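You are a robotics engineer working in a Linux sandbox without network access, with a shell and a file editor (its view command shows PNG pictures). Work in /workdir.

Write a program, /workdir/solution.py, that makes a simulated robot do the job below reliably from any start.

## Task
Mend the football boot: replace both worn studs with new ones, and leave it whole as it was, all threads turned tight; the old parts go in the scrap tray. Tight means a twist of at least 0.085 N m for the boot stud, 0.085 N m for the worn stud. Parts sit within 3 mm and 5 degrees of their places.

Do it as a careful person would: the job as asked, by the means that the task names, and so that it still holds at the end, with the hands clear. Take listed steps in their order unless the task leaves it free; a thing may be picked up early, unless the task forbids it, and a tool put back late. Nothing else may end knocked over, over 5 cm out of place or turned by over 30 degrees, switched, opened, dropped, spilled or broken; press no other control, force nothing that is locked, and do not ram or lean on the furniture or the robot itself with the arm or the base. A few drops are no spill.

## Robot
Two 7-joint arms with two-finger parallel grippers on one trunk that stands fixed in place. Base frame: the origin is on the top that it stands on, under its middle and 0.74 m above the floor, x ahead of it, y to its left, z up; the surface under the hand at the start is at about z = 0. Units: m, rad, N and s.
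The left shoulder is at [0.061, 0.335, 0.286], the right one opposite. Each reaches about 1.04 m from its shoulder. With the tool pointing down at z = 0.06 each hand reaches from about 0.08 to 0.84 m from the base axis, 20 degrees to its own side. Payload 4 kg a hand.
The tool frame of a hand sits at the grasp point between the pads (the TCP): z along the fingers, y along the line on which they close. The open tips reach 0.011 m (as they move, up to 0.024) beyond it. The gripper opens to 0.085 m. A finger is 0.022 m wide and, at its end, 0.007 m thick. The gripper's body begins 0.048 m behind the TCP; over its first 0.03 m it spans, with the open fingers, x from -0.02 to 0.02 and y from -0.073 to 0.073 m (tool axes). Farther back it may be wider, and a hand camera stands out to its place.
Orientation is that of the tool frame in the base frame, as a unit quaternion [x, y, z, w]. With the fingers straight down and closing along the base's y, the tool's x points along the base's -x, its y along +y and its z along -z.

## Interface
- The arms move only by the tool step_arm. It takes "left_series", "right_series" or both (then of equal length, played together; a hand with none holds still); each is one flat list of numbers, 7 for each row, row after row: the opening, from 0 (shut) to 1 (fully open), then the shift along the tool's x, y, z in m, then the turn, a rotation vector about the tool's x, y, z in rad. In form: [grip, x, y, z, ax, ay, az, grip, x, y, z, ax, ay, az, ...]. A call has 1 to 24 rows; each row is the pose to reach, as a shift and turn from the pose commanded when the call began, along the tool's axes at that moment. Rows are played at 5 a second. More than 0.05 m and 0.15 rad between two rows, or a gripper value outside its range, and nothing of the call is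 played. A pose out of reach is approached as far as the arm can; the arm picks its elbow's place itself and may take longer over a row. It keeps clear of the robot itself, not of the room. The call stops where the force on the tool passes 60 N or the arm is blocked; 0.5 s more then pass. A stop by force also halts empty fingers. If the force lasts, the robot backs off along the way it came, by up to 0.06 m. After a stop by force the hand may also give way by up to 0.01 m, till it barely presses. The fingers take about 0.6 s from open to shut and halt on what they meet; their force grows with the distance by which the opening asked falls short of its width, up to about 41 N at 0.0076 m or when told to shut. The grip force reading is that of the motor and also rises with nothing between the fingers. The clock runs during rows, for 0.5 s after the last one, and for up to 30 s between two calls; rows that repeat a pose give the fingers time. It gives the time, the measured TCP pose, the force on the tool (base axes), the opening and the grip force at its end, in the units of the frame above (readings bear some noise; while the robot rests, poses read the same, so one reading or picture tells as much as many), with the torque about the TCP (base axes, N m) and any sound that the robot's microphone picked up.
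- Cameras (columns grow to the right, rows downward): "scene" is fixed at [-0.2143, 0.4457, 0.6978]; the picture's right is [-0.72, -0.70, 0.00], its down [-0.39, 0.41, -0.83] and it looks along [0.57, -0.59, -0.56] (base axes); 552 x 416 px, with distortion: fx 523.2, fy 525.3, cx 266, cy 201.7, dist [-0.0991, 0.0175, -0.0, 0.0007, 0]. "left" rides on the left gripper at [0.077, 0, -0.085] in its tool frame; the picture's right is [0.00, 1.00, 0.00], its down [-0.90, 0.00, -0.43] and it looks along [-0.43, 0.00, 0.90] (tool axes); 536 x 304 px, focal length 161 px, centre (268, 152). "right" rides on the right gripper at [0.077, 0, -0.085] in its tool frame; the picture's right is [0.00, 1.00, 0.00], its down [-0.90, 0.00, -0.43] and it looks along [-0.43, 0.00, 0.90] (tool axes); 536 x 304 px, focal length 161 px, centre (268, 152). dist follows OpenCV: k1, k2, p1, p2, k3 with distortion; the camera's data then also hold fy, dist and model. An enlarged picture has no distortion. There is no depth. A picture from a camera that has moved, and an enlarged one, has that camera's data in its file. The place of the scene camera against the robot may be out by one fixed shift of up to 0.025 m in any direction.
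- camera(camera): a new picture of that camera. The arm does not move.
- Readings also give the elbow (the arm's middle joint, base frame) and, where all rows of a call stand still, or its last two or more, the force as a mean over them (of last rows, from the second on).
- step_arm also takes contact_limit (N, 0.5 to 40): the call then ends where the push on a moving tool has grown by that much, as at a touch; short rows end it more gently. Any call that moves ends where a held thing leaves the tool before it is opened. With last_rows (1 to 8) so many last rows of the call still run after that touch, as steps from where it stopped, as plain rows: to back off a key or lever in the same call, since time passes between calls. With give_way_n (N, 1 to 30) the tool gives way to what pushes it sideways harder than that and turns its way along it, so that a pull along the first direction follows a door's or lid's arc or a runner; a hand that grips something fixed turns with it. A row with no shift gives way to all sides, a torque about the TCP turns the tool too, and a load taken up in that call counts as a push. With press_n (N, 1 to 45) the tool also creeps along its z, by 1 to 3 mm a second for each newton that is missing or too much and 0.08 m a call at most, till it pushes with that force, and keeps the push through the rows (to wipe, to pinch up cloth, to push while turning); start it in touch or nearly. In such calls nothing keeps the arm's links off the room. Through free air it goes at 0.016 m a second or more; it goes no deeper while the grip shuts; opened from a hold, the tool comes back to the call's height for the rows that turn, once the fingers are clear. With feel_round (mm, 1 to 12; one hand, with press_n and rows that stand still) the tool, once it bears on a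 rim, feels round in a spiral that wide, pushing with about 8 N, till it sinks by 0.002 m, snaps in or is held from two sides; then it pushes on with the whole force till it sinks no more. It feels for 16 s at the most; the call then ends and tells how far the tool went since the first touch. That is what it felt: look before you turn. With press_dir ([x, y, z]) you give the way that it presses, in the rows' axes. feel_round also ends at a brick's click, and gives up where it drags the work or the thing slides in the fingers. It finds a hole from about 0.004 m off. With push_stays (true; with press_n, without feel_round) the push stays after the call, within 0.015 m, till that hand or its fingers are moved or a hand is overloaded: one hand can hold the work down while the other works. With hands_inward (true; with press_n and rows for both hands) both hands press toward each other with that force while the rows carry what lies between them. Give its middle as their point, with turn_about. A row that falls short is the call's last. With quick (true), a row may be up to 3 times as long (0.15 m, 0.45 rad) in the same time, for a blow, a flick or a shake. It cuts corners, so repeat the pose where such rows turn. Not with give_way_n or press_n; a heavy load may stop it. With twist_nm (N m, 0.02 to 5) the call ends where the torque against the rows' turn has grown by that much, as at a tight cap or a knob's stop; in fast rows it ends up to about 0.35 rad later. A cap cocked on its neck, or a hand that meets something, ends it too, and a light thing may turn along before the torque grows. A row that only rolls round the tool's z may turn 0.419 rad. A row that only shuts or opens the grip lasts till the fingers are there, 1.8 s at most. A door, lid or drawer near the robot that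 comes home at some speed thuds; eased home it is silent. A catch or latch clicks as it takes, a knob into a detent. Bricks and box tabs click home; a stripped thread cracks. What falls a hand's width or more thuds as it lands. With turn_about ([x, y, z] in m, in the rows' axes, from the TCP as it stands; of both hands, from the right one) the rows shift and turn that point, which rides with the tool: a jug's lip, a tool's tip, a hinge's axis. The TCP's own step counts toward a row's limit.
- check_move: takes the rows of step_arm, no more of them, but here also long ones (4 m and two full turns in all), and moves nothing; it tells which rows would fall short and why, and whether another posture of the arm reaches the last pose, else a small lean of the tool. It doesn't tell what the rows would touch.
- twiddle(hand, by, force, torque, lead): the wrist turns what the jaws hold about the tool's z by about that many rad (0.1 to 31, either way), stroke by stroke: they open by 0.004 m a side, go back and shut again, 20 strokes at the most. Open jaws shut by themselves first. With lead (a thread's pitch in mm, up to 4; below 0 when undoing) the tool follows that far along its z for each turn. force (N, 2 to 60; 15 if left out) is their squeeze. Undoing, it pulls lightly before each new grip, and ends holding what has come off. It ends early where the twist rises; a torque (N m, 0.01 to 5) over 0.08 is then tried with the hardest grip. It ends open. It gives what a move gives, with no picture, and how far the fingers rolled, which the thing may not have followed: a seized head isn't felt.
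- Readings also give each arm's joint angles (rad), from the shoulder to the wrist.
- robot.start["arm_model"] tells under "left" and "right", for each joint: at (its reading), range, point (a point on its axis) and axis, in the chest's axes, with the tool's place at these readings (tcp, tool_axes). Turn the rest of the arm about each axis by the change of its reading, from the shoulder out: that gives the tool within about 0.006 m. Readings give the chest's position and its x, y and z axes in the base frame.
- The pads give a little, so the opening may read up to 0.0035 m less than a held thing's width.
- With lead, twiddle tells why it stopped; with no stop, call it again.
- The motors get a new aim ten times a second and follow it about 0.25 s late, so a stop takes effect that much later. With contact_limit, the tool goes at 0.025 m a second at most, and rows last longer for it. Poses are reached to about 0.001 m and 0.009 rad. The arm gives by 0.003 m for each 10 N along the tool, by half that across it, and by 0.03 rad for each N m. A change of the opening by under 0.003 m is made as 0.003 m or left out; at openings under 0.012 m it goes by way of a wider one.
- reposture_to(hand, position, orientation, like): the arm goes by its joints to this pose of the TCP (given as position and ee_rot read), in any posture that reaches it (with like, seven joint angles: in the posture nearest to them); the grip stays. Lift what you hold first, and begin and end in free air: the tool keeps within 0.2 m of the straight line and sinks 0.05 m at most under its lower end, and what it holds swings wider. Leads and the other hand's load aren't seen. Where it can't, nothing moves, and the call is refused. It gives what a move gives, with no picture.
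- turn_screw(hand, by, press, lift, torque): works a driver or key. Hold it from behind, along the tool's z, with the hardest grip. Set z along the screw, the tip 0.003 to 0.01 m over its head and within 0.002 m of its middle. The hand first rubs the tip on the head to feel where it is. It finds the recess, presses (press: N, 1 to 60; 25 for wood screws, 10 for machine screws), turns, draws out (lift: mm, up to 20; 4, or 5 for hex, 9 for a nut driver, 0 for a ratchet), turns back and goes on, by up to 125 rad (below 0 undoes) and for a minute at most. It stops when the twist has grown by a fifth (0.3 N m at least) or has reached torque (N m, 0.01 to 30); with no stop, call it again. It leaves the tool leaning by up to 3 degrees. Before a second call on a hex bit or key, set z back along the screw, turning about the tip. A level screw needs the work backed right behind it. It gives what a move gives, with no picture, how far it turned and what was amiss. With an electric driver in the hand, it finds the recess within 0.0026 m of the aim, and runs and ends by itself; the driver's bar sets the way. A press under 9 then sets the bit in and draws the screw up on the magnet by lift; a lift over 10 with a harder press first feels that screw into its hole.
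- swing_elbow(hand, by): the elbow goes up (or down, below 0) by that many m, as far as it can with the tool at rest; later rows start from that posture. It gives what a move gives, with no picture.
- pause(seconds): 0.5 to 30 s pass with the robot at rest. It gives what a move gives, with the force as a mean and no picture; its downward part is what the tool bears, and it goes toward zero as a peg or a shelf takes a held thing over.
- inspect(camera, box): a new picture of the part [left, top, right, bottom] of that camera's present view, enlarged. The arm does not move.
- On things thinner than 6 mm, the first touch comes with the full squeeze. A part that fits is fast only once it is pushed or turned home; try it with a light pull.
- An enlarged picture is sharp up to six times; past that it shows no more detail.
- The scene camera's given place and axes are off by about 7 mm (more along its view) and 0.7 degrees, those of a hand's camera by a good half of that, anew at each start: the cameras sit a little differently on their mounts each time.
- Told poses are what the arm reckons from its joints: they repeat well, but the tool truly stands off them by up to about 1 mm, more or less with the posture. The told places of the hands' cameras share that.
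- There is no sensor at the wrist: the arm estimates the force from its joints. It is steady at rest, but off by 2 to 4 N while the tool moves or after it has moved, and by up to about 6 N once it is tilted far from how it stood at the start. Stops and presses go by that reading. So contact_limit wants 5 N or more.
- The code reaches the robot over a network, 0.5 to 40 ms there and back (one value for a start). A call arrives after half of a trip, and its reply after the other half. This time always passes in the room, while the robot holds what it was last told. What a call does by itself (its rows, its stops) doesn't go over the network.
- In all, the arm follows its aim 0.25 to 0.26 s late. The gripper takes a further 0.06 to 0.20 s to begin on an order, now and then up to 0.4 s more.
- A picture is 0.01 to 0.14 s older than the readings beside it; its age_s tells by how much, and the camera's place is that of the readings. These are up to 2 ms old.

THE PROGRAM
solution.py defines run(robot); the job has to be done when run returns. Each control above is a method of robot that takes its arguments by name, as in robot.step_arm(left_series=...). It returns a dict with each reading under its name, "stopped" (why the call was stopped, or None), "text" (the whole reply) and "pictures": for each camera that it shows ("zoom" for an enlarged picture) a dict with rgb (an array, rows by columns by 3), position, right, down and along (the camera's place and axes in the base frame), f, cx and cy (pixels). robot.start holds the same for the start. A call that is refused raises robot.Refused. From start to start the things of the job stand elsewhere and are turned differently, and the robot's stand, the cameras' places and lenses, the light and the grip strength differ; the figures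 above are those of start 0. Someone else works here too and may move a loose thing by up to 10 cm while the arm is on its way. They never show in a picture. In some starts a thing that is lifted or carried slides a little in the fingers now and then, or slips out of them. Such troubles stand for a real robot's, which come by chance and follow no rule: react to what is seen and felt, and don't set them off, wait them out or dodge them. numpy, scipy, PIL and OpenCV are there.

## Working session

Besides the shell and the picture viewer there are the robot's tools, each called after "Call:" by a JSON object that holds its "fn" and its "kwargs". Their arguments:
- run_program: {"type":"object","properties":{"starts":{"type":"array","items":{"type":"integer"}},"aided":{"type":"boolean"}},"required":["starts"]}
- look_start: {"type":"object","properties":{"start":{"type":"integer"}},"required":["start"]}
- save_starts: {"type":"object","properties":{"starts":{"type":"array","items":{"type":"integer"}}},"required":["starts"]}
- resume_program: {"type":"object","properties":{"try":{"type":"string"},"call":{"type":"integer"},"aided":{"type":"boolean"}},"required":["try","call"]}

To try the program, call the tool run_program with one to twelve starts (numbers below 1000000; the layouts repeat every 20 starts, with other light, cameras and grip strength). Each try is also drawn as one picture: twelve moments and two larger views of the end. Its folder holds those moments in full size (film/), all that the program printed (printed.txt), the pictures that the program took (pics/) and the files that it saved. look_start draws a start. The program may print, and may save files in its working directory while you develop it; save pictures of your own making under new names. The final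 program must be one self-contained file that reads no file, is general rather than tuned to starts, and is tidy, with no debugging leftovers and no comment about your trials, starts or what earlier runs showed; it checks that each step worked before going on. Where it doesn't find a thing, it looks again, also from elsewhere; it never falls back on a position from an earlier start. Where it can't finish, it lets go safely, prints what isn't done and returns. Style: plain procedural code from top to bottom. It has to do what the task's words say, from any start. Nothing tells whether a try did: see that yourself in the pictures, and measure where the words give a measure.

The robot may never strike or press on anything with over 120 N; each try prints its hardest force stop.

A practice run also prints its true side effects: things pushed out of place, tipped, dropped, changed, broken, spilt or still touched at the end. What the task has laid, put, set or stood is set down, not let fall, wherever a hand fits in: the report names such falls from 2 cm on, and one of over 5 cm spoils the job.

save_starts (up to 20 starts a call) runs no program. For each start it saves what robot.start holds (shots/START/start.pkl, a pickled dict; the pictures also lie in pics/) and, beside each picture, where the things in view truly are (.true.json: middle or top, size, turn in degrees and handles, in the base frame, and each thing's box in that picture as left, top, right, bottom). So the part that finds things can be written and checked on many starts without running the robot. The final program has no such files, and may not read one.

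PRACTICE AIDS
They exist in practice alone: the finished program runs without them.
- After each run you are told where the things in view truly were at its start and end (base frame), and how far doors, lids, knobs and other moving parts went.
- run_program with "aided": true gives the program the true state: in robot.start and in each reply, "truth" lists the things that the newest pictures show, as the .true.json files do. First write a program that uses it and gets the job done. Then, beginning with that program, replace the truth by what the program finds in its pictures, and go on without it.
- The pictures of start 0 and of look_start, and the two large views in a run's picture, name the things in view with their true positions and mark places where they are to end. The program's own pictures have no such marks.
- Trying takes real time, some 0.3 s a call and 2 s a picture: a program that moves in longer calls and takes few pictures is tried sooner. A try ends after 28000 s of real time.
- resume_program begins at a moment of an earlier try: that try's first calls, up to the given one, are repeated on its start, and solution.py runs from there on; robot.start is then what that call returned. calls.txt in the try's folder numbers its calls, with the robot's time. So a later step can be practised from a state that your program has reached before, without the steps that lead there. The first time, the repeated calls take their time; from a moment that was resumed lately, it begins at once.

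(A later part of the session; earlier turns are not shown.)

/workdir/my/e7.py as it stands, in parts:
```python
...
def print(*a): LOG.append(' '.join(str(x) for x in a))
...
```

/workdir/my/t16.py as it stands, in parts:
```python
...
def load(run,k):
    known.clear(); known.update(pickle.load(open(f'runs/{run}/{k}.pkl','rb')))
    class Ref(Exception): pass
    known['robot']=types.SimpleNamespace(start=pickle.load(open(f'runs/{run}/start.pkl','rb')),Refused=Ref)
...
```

```bash
cd /workdir/my; cat tail.py; cat mk.sh; cat resume.py; cat ed.py; cat lg.sh; cat gaps.py; cat off.py; cat dev.py; cat t16.py; nproc; free -g
```

```text
# ================================================================ dev
import time as _time, pickle as _pickle, traceback as _tb, os as _os
np.set_printoptions(precision=4, suppress=True, linewidth=200)
_D = {"n": 0, "t": 0, "truth": [], "depth": 0}
def _log(*a):
    with open("log.txt", "a") as f:
        print("%3d %4.0f" % (_D["n"], _D["t"]), " " * _D["depth"], *a, file=f)
def _short(x):
    if isinstance(x, np.ndarray) and x.shape == (4, 4):
        return "P(%s h%.0f l%.0f)" % (" ".join("%.1f" % v for v in x[:3, 3] * 1000), np.degrees(pointing(x)), np.degrees(np.arcsin(np.clip(-x[2, 2], -1, 1))))
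    if isinstance(x, np.ndarray) and x.size <= 7:
        return "[" + " ".join("%.4f" % v for v in x.ravel()) + "]"
    if isinstance(x, (tuple, list)) and len(x) < 3:
        return "(" + ",".join(_short(v) for v in x) + ")"
    if isinstance(x, (float, np.floating)):
        return "%.3f" % x
    if isinstance(x, (str, bool, int, np.integer, np.bool_)) or x is None:
        return str(x)
    return "."
class _Proxy:
    def __init__(self, robot):
        self._r, self.start, self.Refused = robot, robot.start, robot.Refused
    def __getattr__(self, name):
        def call(**kw):
            try:
                r = getattr(self._r, name)(**kw)
            except self.Refused as e:
                _D["n"] += 1; _log("REFUSED", name, str(e)[:200]); raise
            _D["n"] += 1
            if r.get("truth"): _D["truth"] = r["truth"]
            if "right_position" in r:
                _D["t"] = r["time"]
                _log("-", name[:6], " ".join("%.1f" % (v * 1000) for v in r["right_position"]), "g%.1f" % (r["right_finger_gap"] * 1000), "F", r["right_force"],
                     r.get("fingers rolled", ""), (r["stopped"] or "")[:110], *[f"{k}={v}" for k, v in r.items() if "sound" in k or "heard" in k])
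            if r.get("pictures") and _os.environ.get("KEEP", "1"):
                _pickle.dump((r["pictures"], known["reading"], known["mount"], r.get("truth")), open("p%03d.pkl" % _D["n"], "wb"))
            return r
        return call
def _truth_near(p):
    T = _D["truth"]; T = T["things"] if isinstance(T, dict) else T
    c = [t for t in T if "centre" in t and "stud" in t["name"] and np.linalg.norm(np.array(t["centre"]) - p) < 0.02]
    return " ".join("TRUE %s %s y%s t%s" % (t["name"][:4], t["centre"], t.get("yaw"), t.get("tilt")) for t in c)
def _wrap(name, enter=True):
    f = globals()[name]
    def g(*a, **k):
        if enter:
            _log(">", name, *map(_short, a))
            _pickle.dump({k_: v for k_, v in known.items() if k_ != "robot"}, open("k%03d_%s.pkl" % (_D["n"], name), "wb"))
        _D["depth"] += 1; t0 = _time.time()
        try:
            r = f(*a, **k)
        finally:
            _D["depth"] -= 1
        extra = ""
        if name == "fit_stud": extra = _truth_near(r[0][:3, 3]) + " like %.2f %.2f" % tuple(likeness_at(a[0], r[0][:3, 3], q) for q in ("new", "worn"))
        if name == "go_to_best" and r is not None: extra = "of %d room %.0f tool %s q %s" % (len(a[0]), rate(a[0][r:r + 1], a[1])[0][0] * 1000, _short(a[0][r, -1]), np.round(known["reading"]["right_joint angles"], 1))
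        if name == "survey": extra = " ".join("%s %s" % (n, _short(p)) for n, p in known["places"].items()) + " mount " + _short(known["mount"]) + " loose " + " ".join(_short(s) for v in known["loose"].values() for s in v)
        _log("<", name, *([] if enter else map(_short, a[1:3])), "=", _short(r), extra)
        return r
    globals()[name] = g
for _n in ("survey", "take", "lay_in_the_open", "fetch", "grip_on", "unscrew", "scrap", "discard", "start_thread", "tighten", "renew"): _wrap(_n)
for _n in ("fit_stud", "go_to_best"): _wrap(_n, False)
_run = run
def run(robot):
    _pickle.dump(robot.start, open("start.pkl", "wb"))
    try:
        _run(_Proxy(robot))
    except Exception:
        _log(_tb.format_exc()); raise
#!/bin/bash
cd /workdir; cat my/main.py my/tail.py "$@" > solution.py; python -m py_compile solution.py && echo built
def resume(robot, run, k):
    start = _pickle.load(open(f"/workdir/runs/{run}/start.pkl", "rb"))
    known.clear(); known.update(_pickle.load(open(f"/workdir/runs/{run}/{k}.pkl", "rb")))
    p = _Proxy(robot); p.start = start; known["robot"] = p
    act("pause", seconds=0.5)
s=open('/workdir/my/main.py').read()
def sub(a,b):
    global s
    assert s.count(a)==1,(s.count(a),a)
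    s=s.replace(a,b)
def between(a,b,new):
    global s
    i=s.index(a); j=s.index(b,i) if b else len(s)
    s=s[:i]+new+s[j:]
def save(): open('/workdir/my/main.py','w').write(s)
#!/bin/bash
# lg.sh run from to [all]
if [ -z "$4" ]; then F="grep -v -e step_a -e repost -e 'go_to_best None' -e twiddl"; else F="grep -v 'go_to_best None'"; fi
awk -v a=$2 -v b=$3 '$1>=a && $1<=b' /workdir/runs/$1/log.txt | eval $F | grep -v "fit_stud.*)  like" | sed -e 's/the force on the tool changed.*/TOUCH/' -e 's/(right hand)//' -e 's/= \. boot.*loose/loose/' -e 's/  */ /g' | cut -c1-${W:-190}
import sys,re
for run in sys.argv[1:]:
    last=None; o=[]; ctx=''
    for l in open(f'/workdir/runs/{run}/log.txt'):
        m=re.search(r'> (\w+)',l)
        if m: ctx=m.group(1)
        m=re.search(r'- (\w+) (\S+) (\S+) (\S+) g([\d.-]+)',l)
        if m:
            g=float(m.group(5))
            if last is not None and last<23 and g<last-.25: o.append(f"{l.split()[0]}:{ctx[:7]}:{m.group(1)[:4]} z{float(m.group(4)):.0f} {last}>{g}")
            last=g
    print(run,'; '.join(o))
exec(open('/workdir/my/dev.py').read()); exec(open('/workdir/my/main.py').read())
import time,types
def setup(L):
    d=pickle.load(open(f'/workdir/shots/{L}/start.pkl','rb')); T=TRUTH[L]
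    known.clear(); known.update(robot=types.SimpleNamespace(start=d),reading=dict(d),gap=WIDE,mount=np.zeros(4),places={n:np.array(T[n]) for n in THINGS},loose={'new':[],'worn':[]},failed=[],removed=0)
    known['sockets']=[on_thing("boot", x, y, SEATED) for x, y in SOCKETS]
    known['loose']['new']=[stud_at(np.array([t[0]+.002*np.cos(t[2]),t[1]+.002*np.sin(t[2]),LYING]),t[2]) for t in T['loose']]
    return T
M=pickle.load(open('/workdir/my/mounts2.pk','rb'))
def setup_seen(s):
    T=setup(s%20); m=np.array(M[s]); known['mount']=np.array([*m[:3],m[5]]); return T
import pickle,glob,numpy as np,cv2
np.set_printoptions(precision=3, suppress=True, linewidth=170)
TRUTH=pickle.load(open('/workdir/my/truth.pk','rb'))
STARTS=[20]+list(range(41,60))
def raw(s,n): return pickle.load(open(f'/workdir/d2/{s}/{n}.pkl','rb'))[0]
def tile(ims,cols,out='/workdir/my/m.png'):
    ims=[np.dstack([i]*3) if i.ndim==2 else i for i in ims]
    H=max(i.shape[0] for i in ims);W=max(i.shape[1] for i in ims);o=[]
    for i in ims:
        c=np.zeros((H+2,W+2,3),np.uint8);c[:i.shape[0],:i.shape[1]]=i;o.append(c)
    while len(o)%cols:o.append(o[0]*0)
    cv2.imwrite(out,np.vstack([np.hstack(o[i:i+cols]) for i in range(0,len(o),cols)]))
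exec(open('my/off.py').read())
import sys
def load(run,k):
    known.clear(); known.update(pickle.load(open(f'runs/{run}/{k}.pkl','rb')))
    class Ref(Exception): pass
    known['robot']=types.SimpleNamespace(start=pickle.load(open(f'runs/{run}/start.pkl','rb')),Refused=Ref)
def swing(j,hand='right'):
    a=np.array(known['reading']['right_joint angles']); line=np.linspace(a,j,30); P=forward(line)[2][:,:3,3]
    d=P-np.linspace(P[0],P[-1],30)
    print(np.round(j,2),(P[-1]*1000).round(),'dev %.0f sink %.0f room %.0f'%(np.linalg.norm(d,axis=1).max()*1000,(min(P[0,2],P[-1,2])-P[:,2].min())*1000,room(line).min()*1000))
    known['reading']['right_joint angles']=list(j)
def stop(*a,**k): raise SystemExit
move=stop
load(sys.argv[1],sys.argv[2]); print(np.array(known['reading']['right_joint angles']))
start_thread(known['sockets'][int(sys.argv[3])]) if 'thread' in sys.argv[2] else lay_in_the_open()
2
               total        used        free      shared  buff/cache   available
Mem:               3           0           3           0           0           3
Swap:              0           0           0
```

View /workdir/start0/pics/000_scene.png

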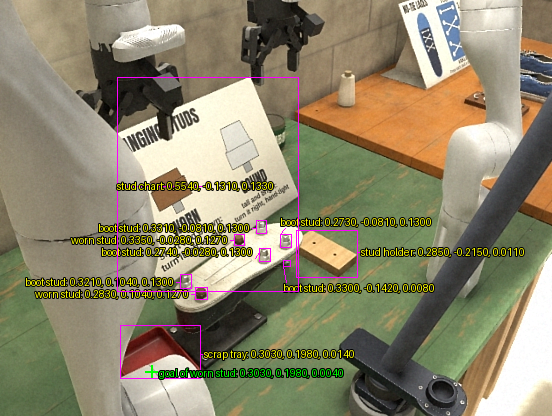

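View /workdir/my/m.png

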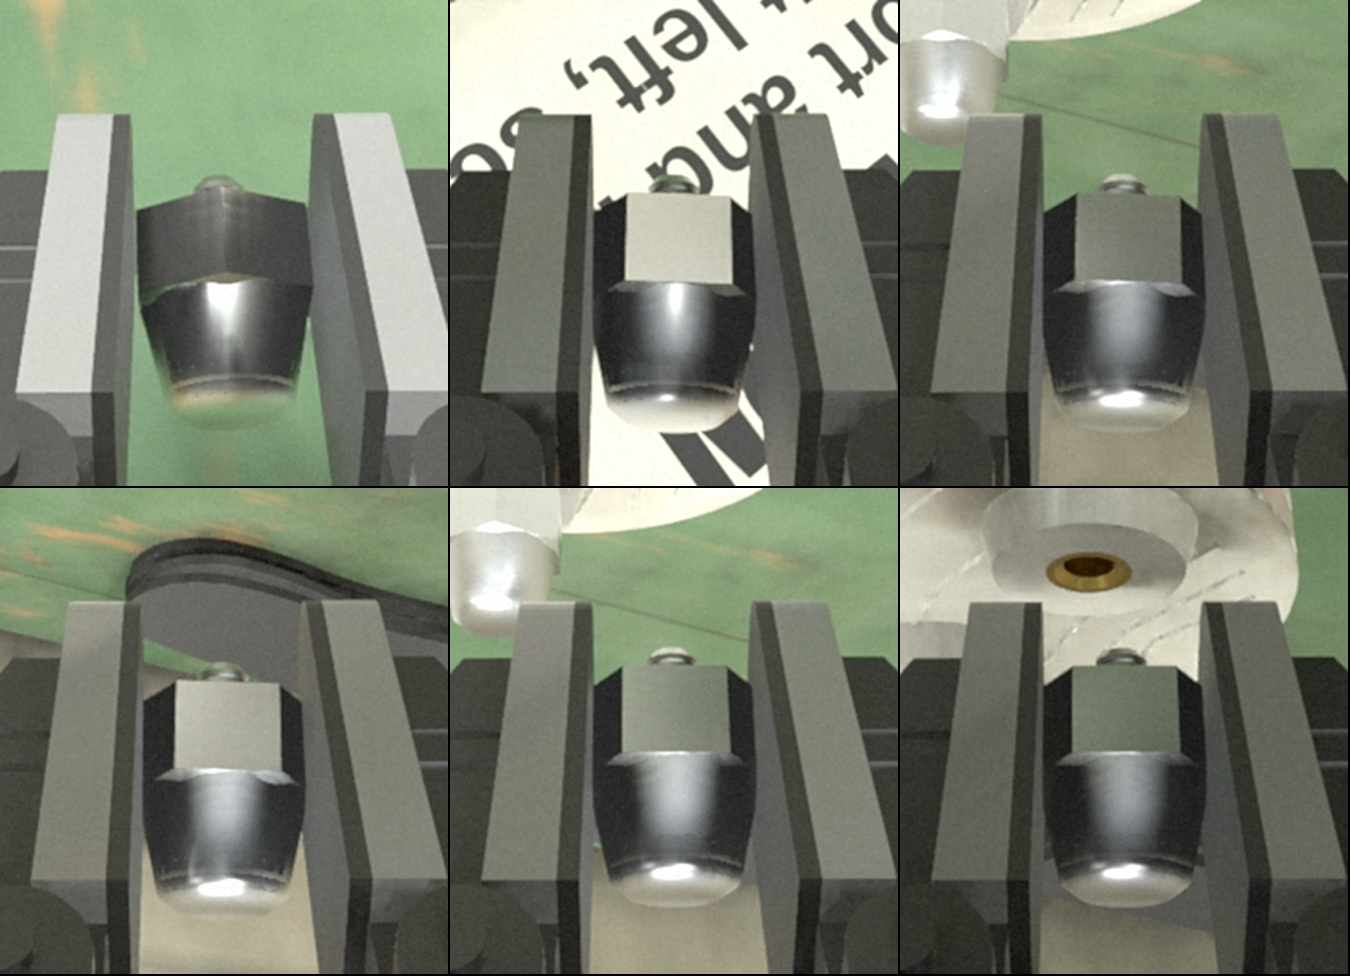

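View /workdir/my/plan.png

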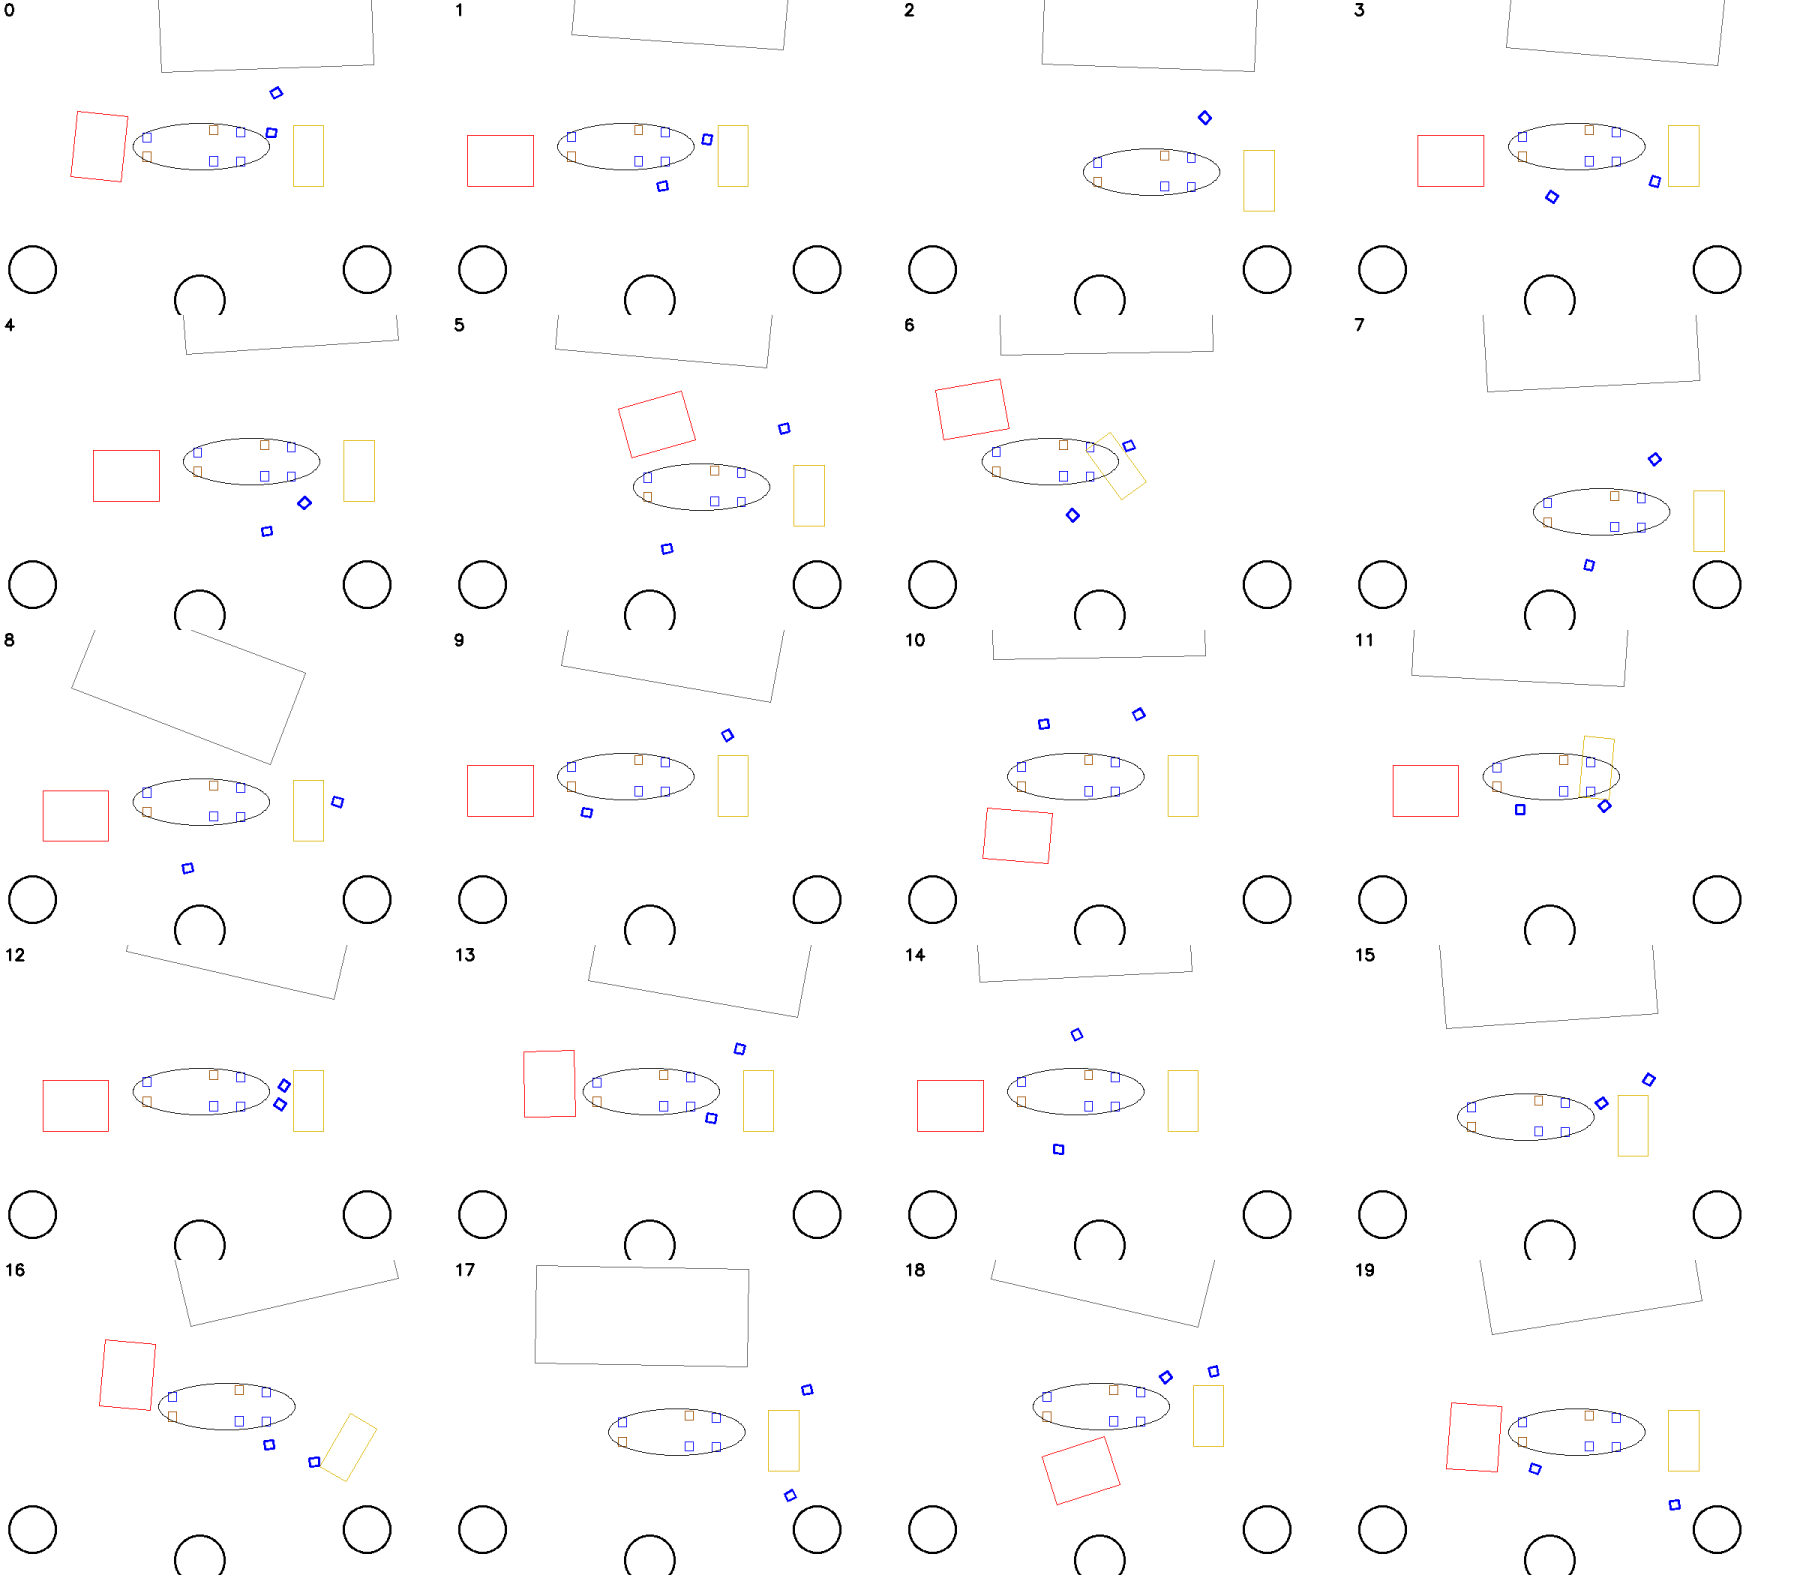

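```bash
cd /workdir/my; cat plan.py; python - <<'E'
import pickle,numpy as np
T=pickle.load(open('truth.pk','rb'))
for L in range(20):
    t=T[L]; print(L,{k:(np.round(v,3).tolist()) for k,v in t.items() if k in('boot','loose')})
E
./lg.sh 017_start31 100 400 | head -70
```

```text
import json,pickle,cv2,numpy as np
S=900
def px(x,y): return (int(300-(y+0.05)*S*0.75),int(400-x*S*0.75))
ims=[]
for s in range(20):
    seen={}
    for c in ['scene','left','right']:
        for t in json.load(open(f'shots/{s}/pics/000_{c}.true.json'))['things']:
            if 'centre' in t: seen[(t['name'],tuple(t['centre']))]=t
    im=np.full((420,600,3),255,np.uint8)
    for k,t in seen.items():
        c=np.array(t['centre'][:2]);a=np.radians(t['yaw']);u=np.array([np.cos(a),np.sin(a)]);v=np.array([-u[1],u[0]])
        sx,sy=t['size'][:2]
        if t['name']=='stud holder': sx,sy=sx,sy
        col={'boot stud':(255,0,0),'worn stud':(0,80,160),'scrap tray':(0,0,255),'stud holder':(0,180,220)}.get(t['name'],(100,100,100))
        P=[px(*(c+u*i*sx/2+v*j*sy/2)) for i,j in[(1,1),(1,-1),(-1,-1),(-1,1)]]
        cv2.polylines(im,[np.array(P)],True,col,2 if t['centre'][2]<0.01 else 1)
        if t['name']=='worn stud' and t['centre'][2]>0.1:
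            pass
    w=sorted([t['centre'] for t in seen.values() if t['name']=='worn stud'])
    o=np.array(w[0][:2])+[0.02,-0.104]
    cv2.ellipse(im,px(o[0],o[1]-0.003),(int(0.135*S*.75),int(0.047*S*.75)),0,0,360,(0,0,0),1)
    cv2.circle(im,px(0,0),int(0.05*S*.75),(0,0,0),2)
    for y in(-.33,.33):cv2.circle(im,px(0.06,y),int(0.047*S*.75),(0,0,0),2)
    cv2.putText(im,str(s),(5,20),0,0.7,(0,0,0),2)
    ims.append(cv2.resize(im,None,fx=.75,fy=.75,interpolation=cv2.INTER_AREA))
cv2.imwrite('my/plan.png',np.vstack([np.hstack(ims[i*4:i*4+4]) for i in range(5)]))
0 {'boot': [0.302, 0.0, 0.0], 'loose': [[0.409, -0.151, 3.7, 90.0], [0.33, -0.142, -0.035, 90.0]]}
1 {'boot': [0.302, 0.05, 0.0], 'loose': [[0.317, -0.114, 4.555, 90.0], [0.225, -0.026, 0.209, 90.0]]}
2 {'boot': [0.252, -0.1, 0.0], 'loose': [[0.36, -0.208, 2.356, 90.0], [0.122, -0.258, 0.646, 90.0]]}
3 {'boot': [0.302, -0.05, 0.0], 'loose': [[0.204, -0.005, -0.628, 90.0], [0.234, -0.208, 1.309, 90.0]]}
4 {'boot': [0.302, -0.1, 0.0], 'loose': [[0.165, -0.133, 3.316, 90.0], [0.221, -0.207, 3.944, 90.0]]}
5 {'boot': [0.252, -0.1, 0.0], 'loose': [[0.131, -0.034, 0.209, 90.0], [0.368, -0.266, 3.368, 90.0]]}
6 {'boot': [0.302, 0.1, 0.0], 'loose': [[0.334, -0.058, 0.401, 90.0], [0.197, 0.053, 2.356, 90.0]]}
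7 {'boot': [0.202, -0.1, 0.0], 'loose': [[0.308, -0.208, 0.698, 90.0], [0.098, -0.078, 1.344, 90.0]]}
8 {'boot': [0.252, 0.0, 0.0], 'loose': [[0.122, 0.023, 0.175, 90.0], [0.253, -0.272, -0.297, 90.0]]}
9 {'boot': [0.302, 0.05, 0.0], 'loose': [[0.385, -0.154, 2.112, 90.0], [0.232, 0.124, 2.985, 90.0]]}
10 {'boot': [0.302, 0.05, 0.0], 'loose': [[0.426, -0.077, 3.648, 90.0], [0.407, 0.11, 0.105, 90.0]]}
11 {'boot': [0.302, 0.0, 0.0], 'loose': [[0.245, -0.109, 3.875, 90.0], [0.238, 0.058, 1.553, 102.0]]}
12 {'boot': [0.302, 0.0, 0.0], 'loose': [[0.315, -0.167, 4.084, 90.0], [0.278, -0.159, -0.646, 90.0]]}
13 {'boot': [0.302, 0.0, 0.0], 'loose': [[0.387, -0.178, 1.344, 90.0], [0.25, -0.122, 2.985, 90.0]]}
14 {'boot': [0.302, 0.05, 0.0], 'loose': [[0.189, 0.081, 3.107, 90.0], [0.416, 0.045, 2.042, 90.0]]}
15 {'boot': [0.252, 0.05, 0.0], 'loose': [[0.28, -0.103, 0.628, 90.0], [0.326, -0.196, 4.154, 90.0]]}
16 {'boot': [0.302, -0.05, 0.0], 'loose': [[0.193, -0.227, 3.229, 90.0], [0.227, -0.138, 3.229, 90.0]]}
17 {'boot': [0.252, -0.05, 0.0], 'loose': [[0.127, -0.278, 0.471, 90.0], [0.336, -0.311, 3.351, 90.0]]}
18 {'boot': [0.302, 0.0, 0.0], 'loose': [[0.361, -0.131, 3.805, 90.0], [0.372, -0.225, 1.78, 90.0]]}
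19 {'boot': [0.252, -0.05, 0.0], 'loose': [[0.18, 0.029, 2.775, 90.0], [0.109, -0.247, 0.087, 90.0]]}
104 506 < take = False 
104 506 > survey . new 0.025
111 522 < fit_stud new [0.2380 0.0620 0.0080] = (P(239.9 61.2 8.0 h108 l-0),0.557) TRUE boot [0.237, 0.061, 0.008] y20.0 t90 like 0.91 0.02
113 522 < fit_stud new [0.1640 -0.3860 0.0080] = (P(164.2 -380.5 8.0 h80 l-52),0.448) TRUE boot [0.161, -0.379, 0.01] y-64.0 t35 like 0.81 0.04
134 544 < survey loose P(239.9 61.2 8.0 h108 l-0) P(164.2 -380.5 8.0 h80 l-52) P(259.9 120.6 24.0 h-92 l-52) P(214.9 -315.4 8.0 h-106 l-0) P(24.2 201.6 8.0 h150 l12) P(267.6 218.2 12.0 h180 
134 544 > take P(214.9 -315.4 8.0 h-106 l-0) new
139 564 < go_to_best [0.2149 -0.3154 0.0080] . = 49 of 1513 room 38 tool P(216.8 -308.7 28.3 h74 l60) q [ 0.8 0.4 -0. 2.3 -2.8 -0.9 0.3]
140 564 < take = False 
140 564 > take P(164.2 -380.5 8.0 h80 l-52) new
141 567 < go_to_best [0.1642 -0.3805 0.0080] . = 754 of 1513 room 17 tool P(168.3 -370.6 25.9 h65 l40) q [ 0.8 0.7 0. 2.2 -2.8 -1.1 0.1]
142 567 < fit_stud new [0.1642 -0.3805 0.0080] = (P(162.1 -376.6 8.0 h80 l-52),0.545) TRUE boot [0.161, -0.379, 0.01] y-64.0 t35 like 0.83 0.05
149 582 < take = True 
149 582 > lay_in_the_open
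156 587 < go_to_best [0.1200 -0.4200 0.0080] . = None 
```

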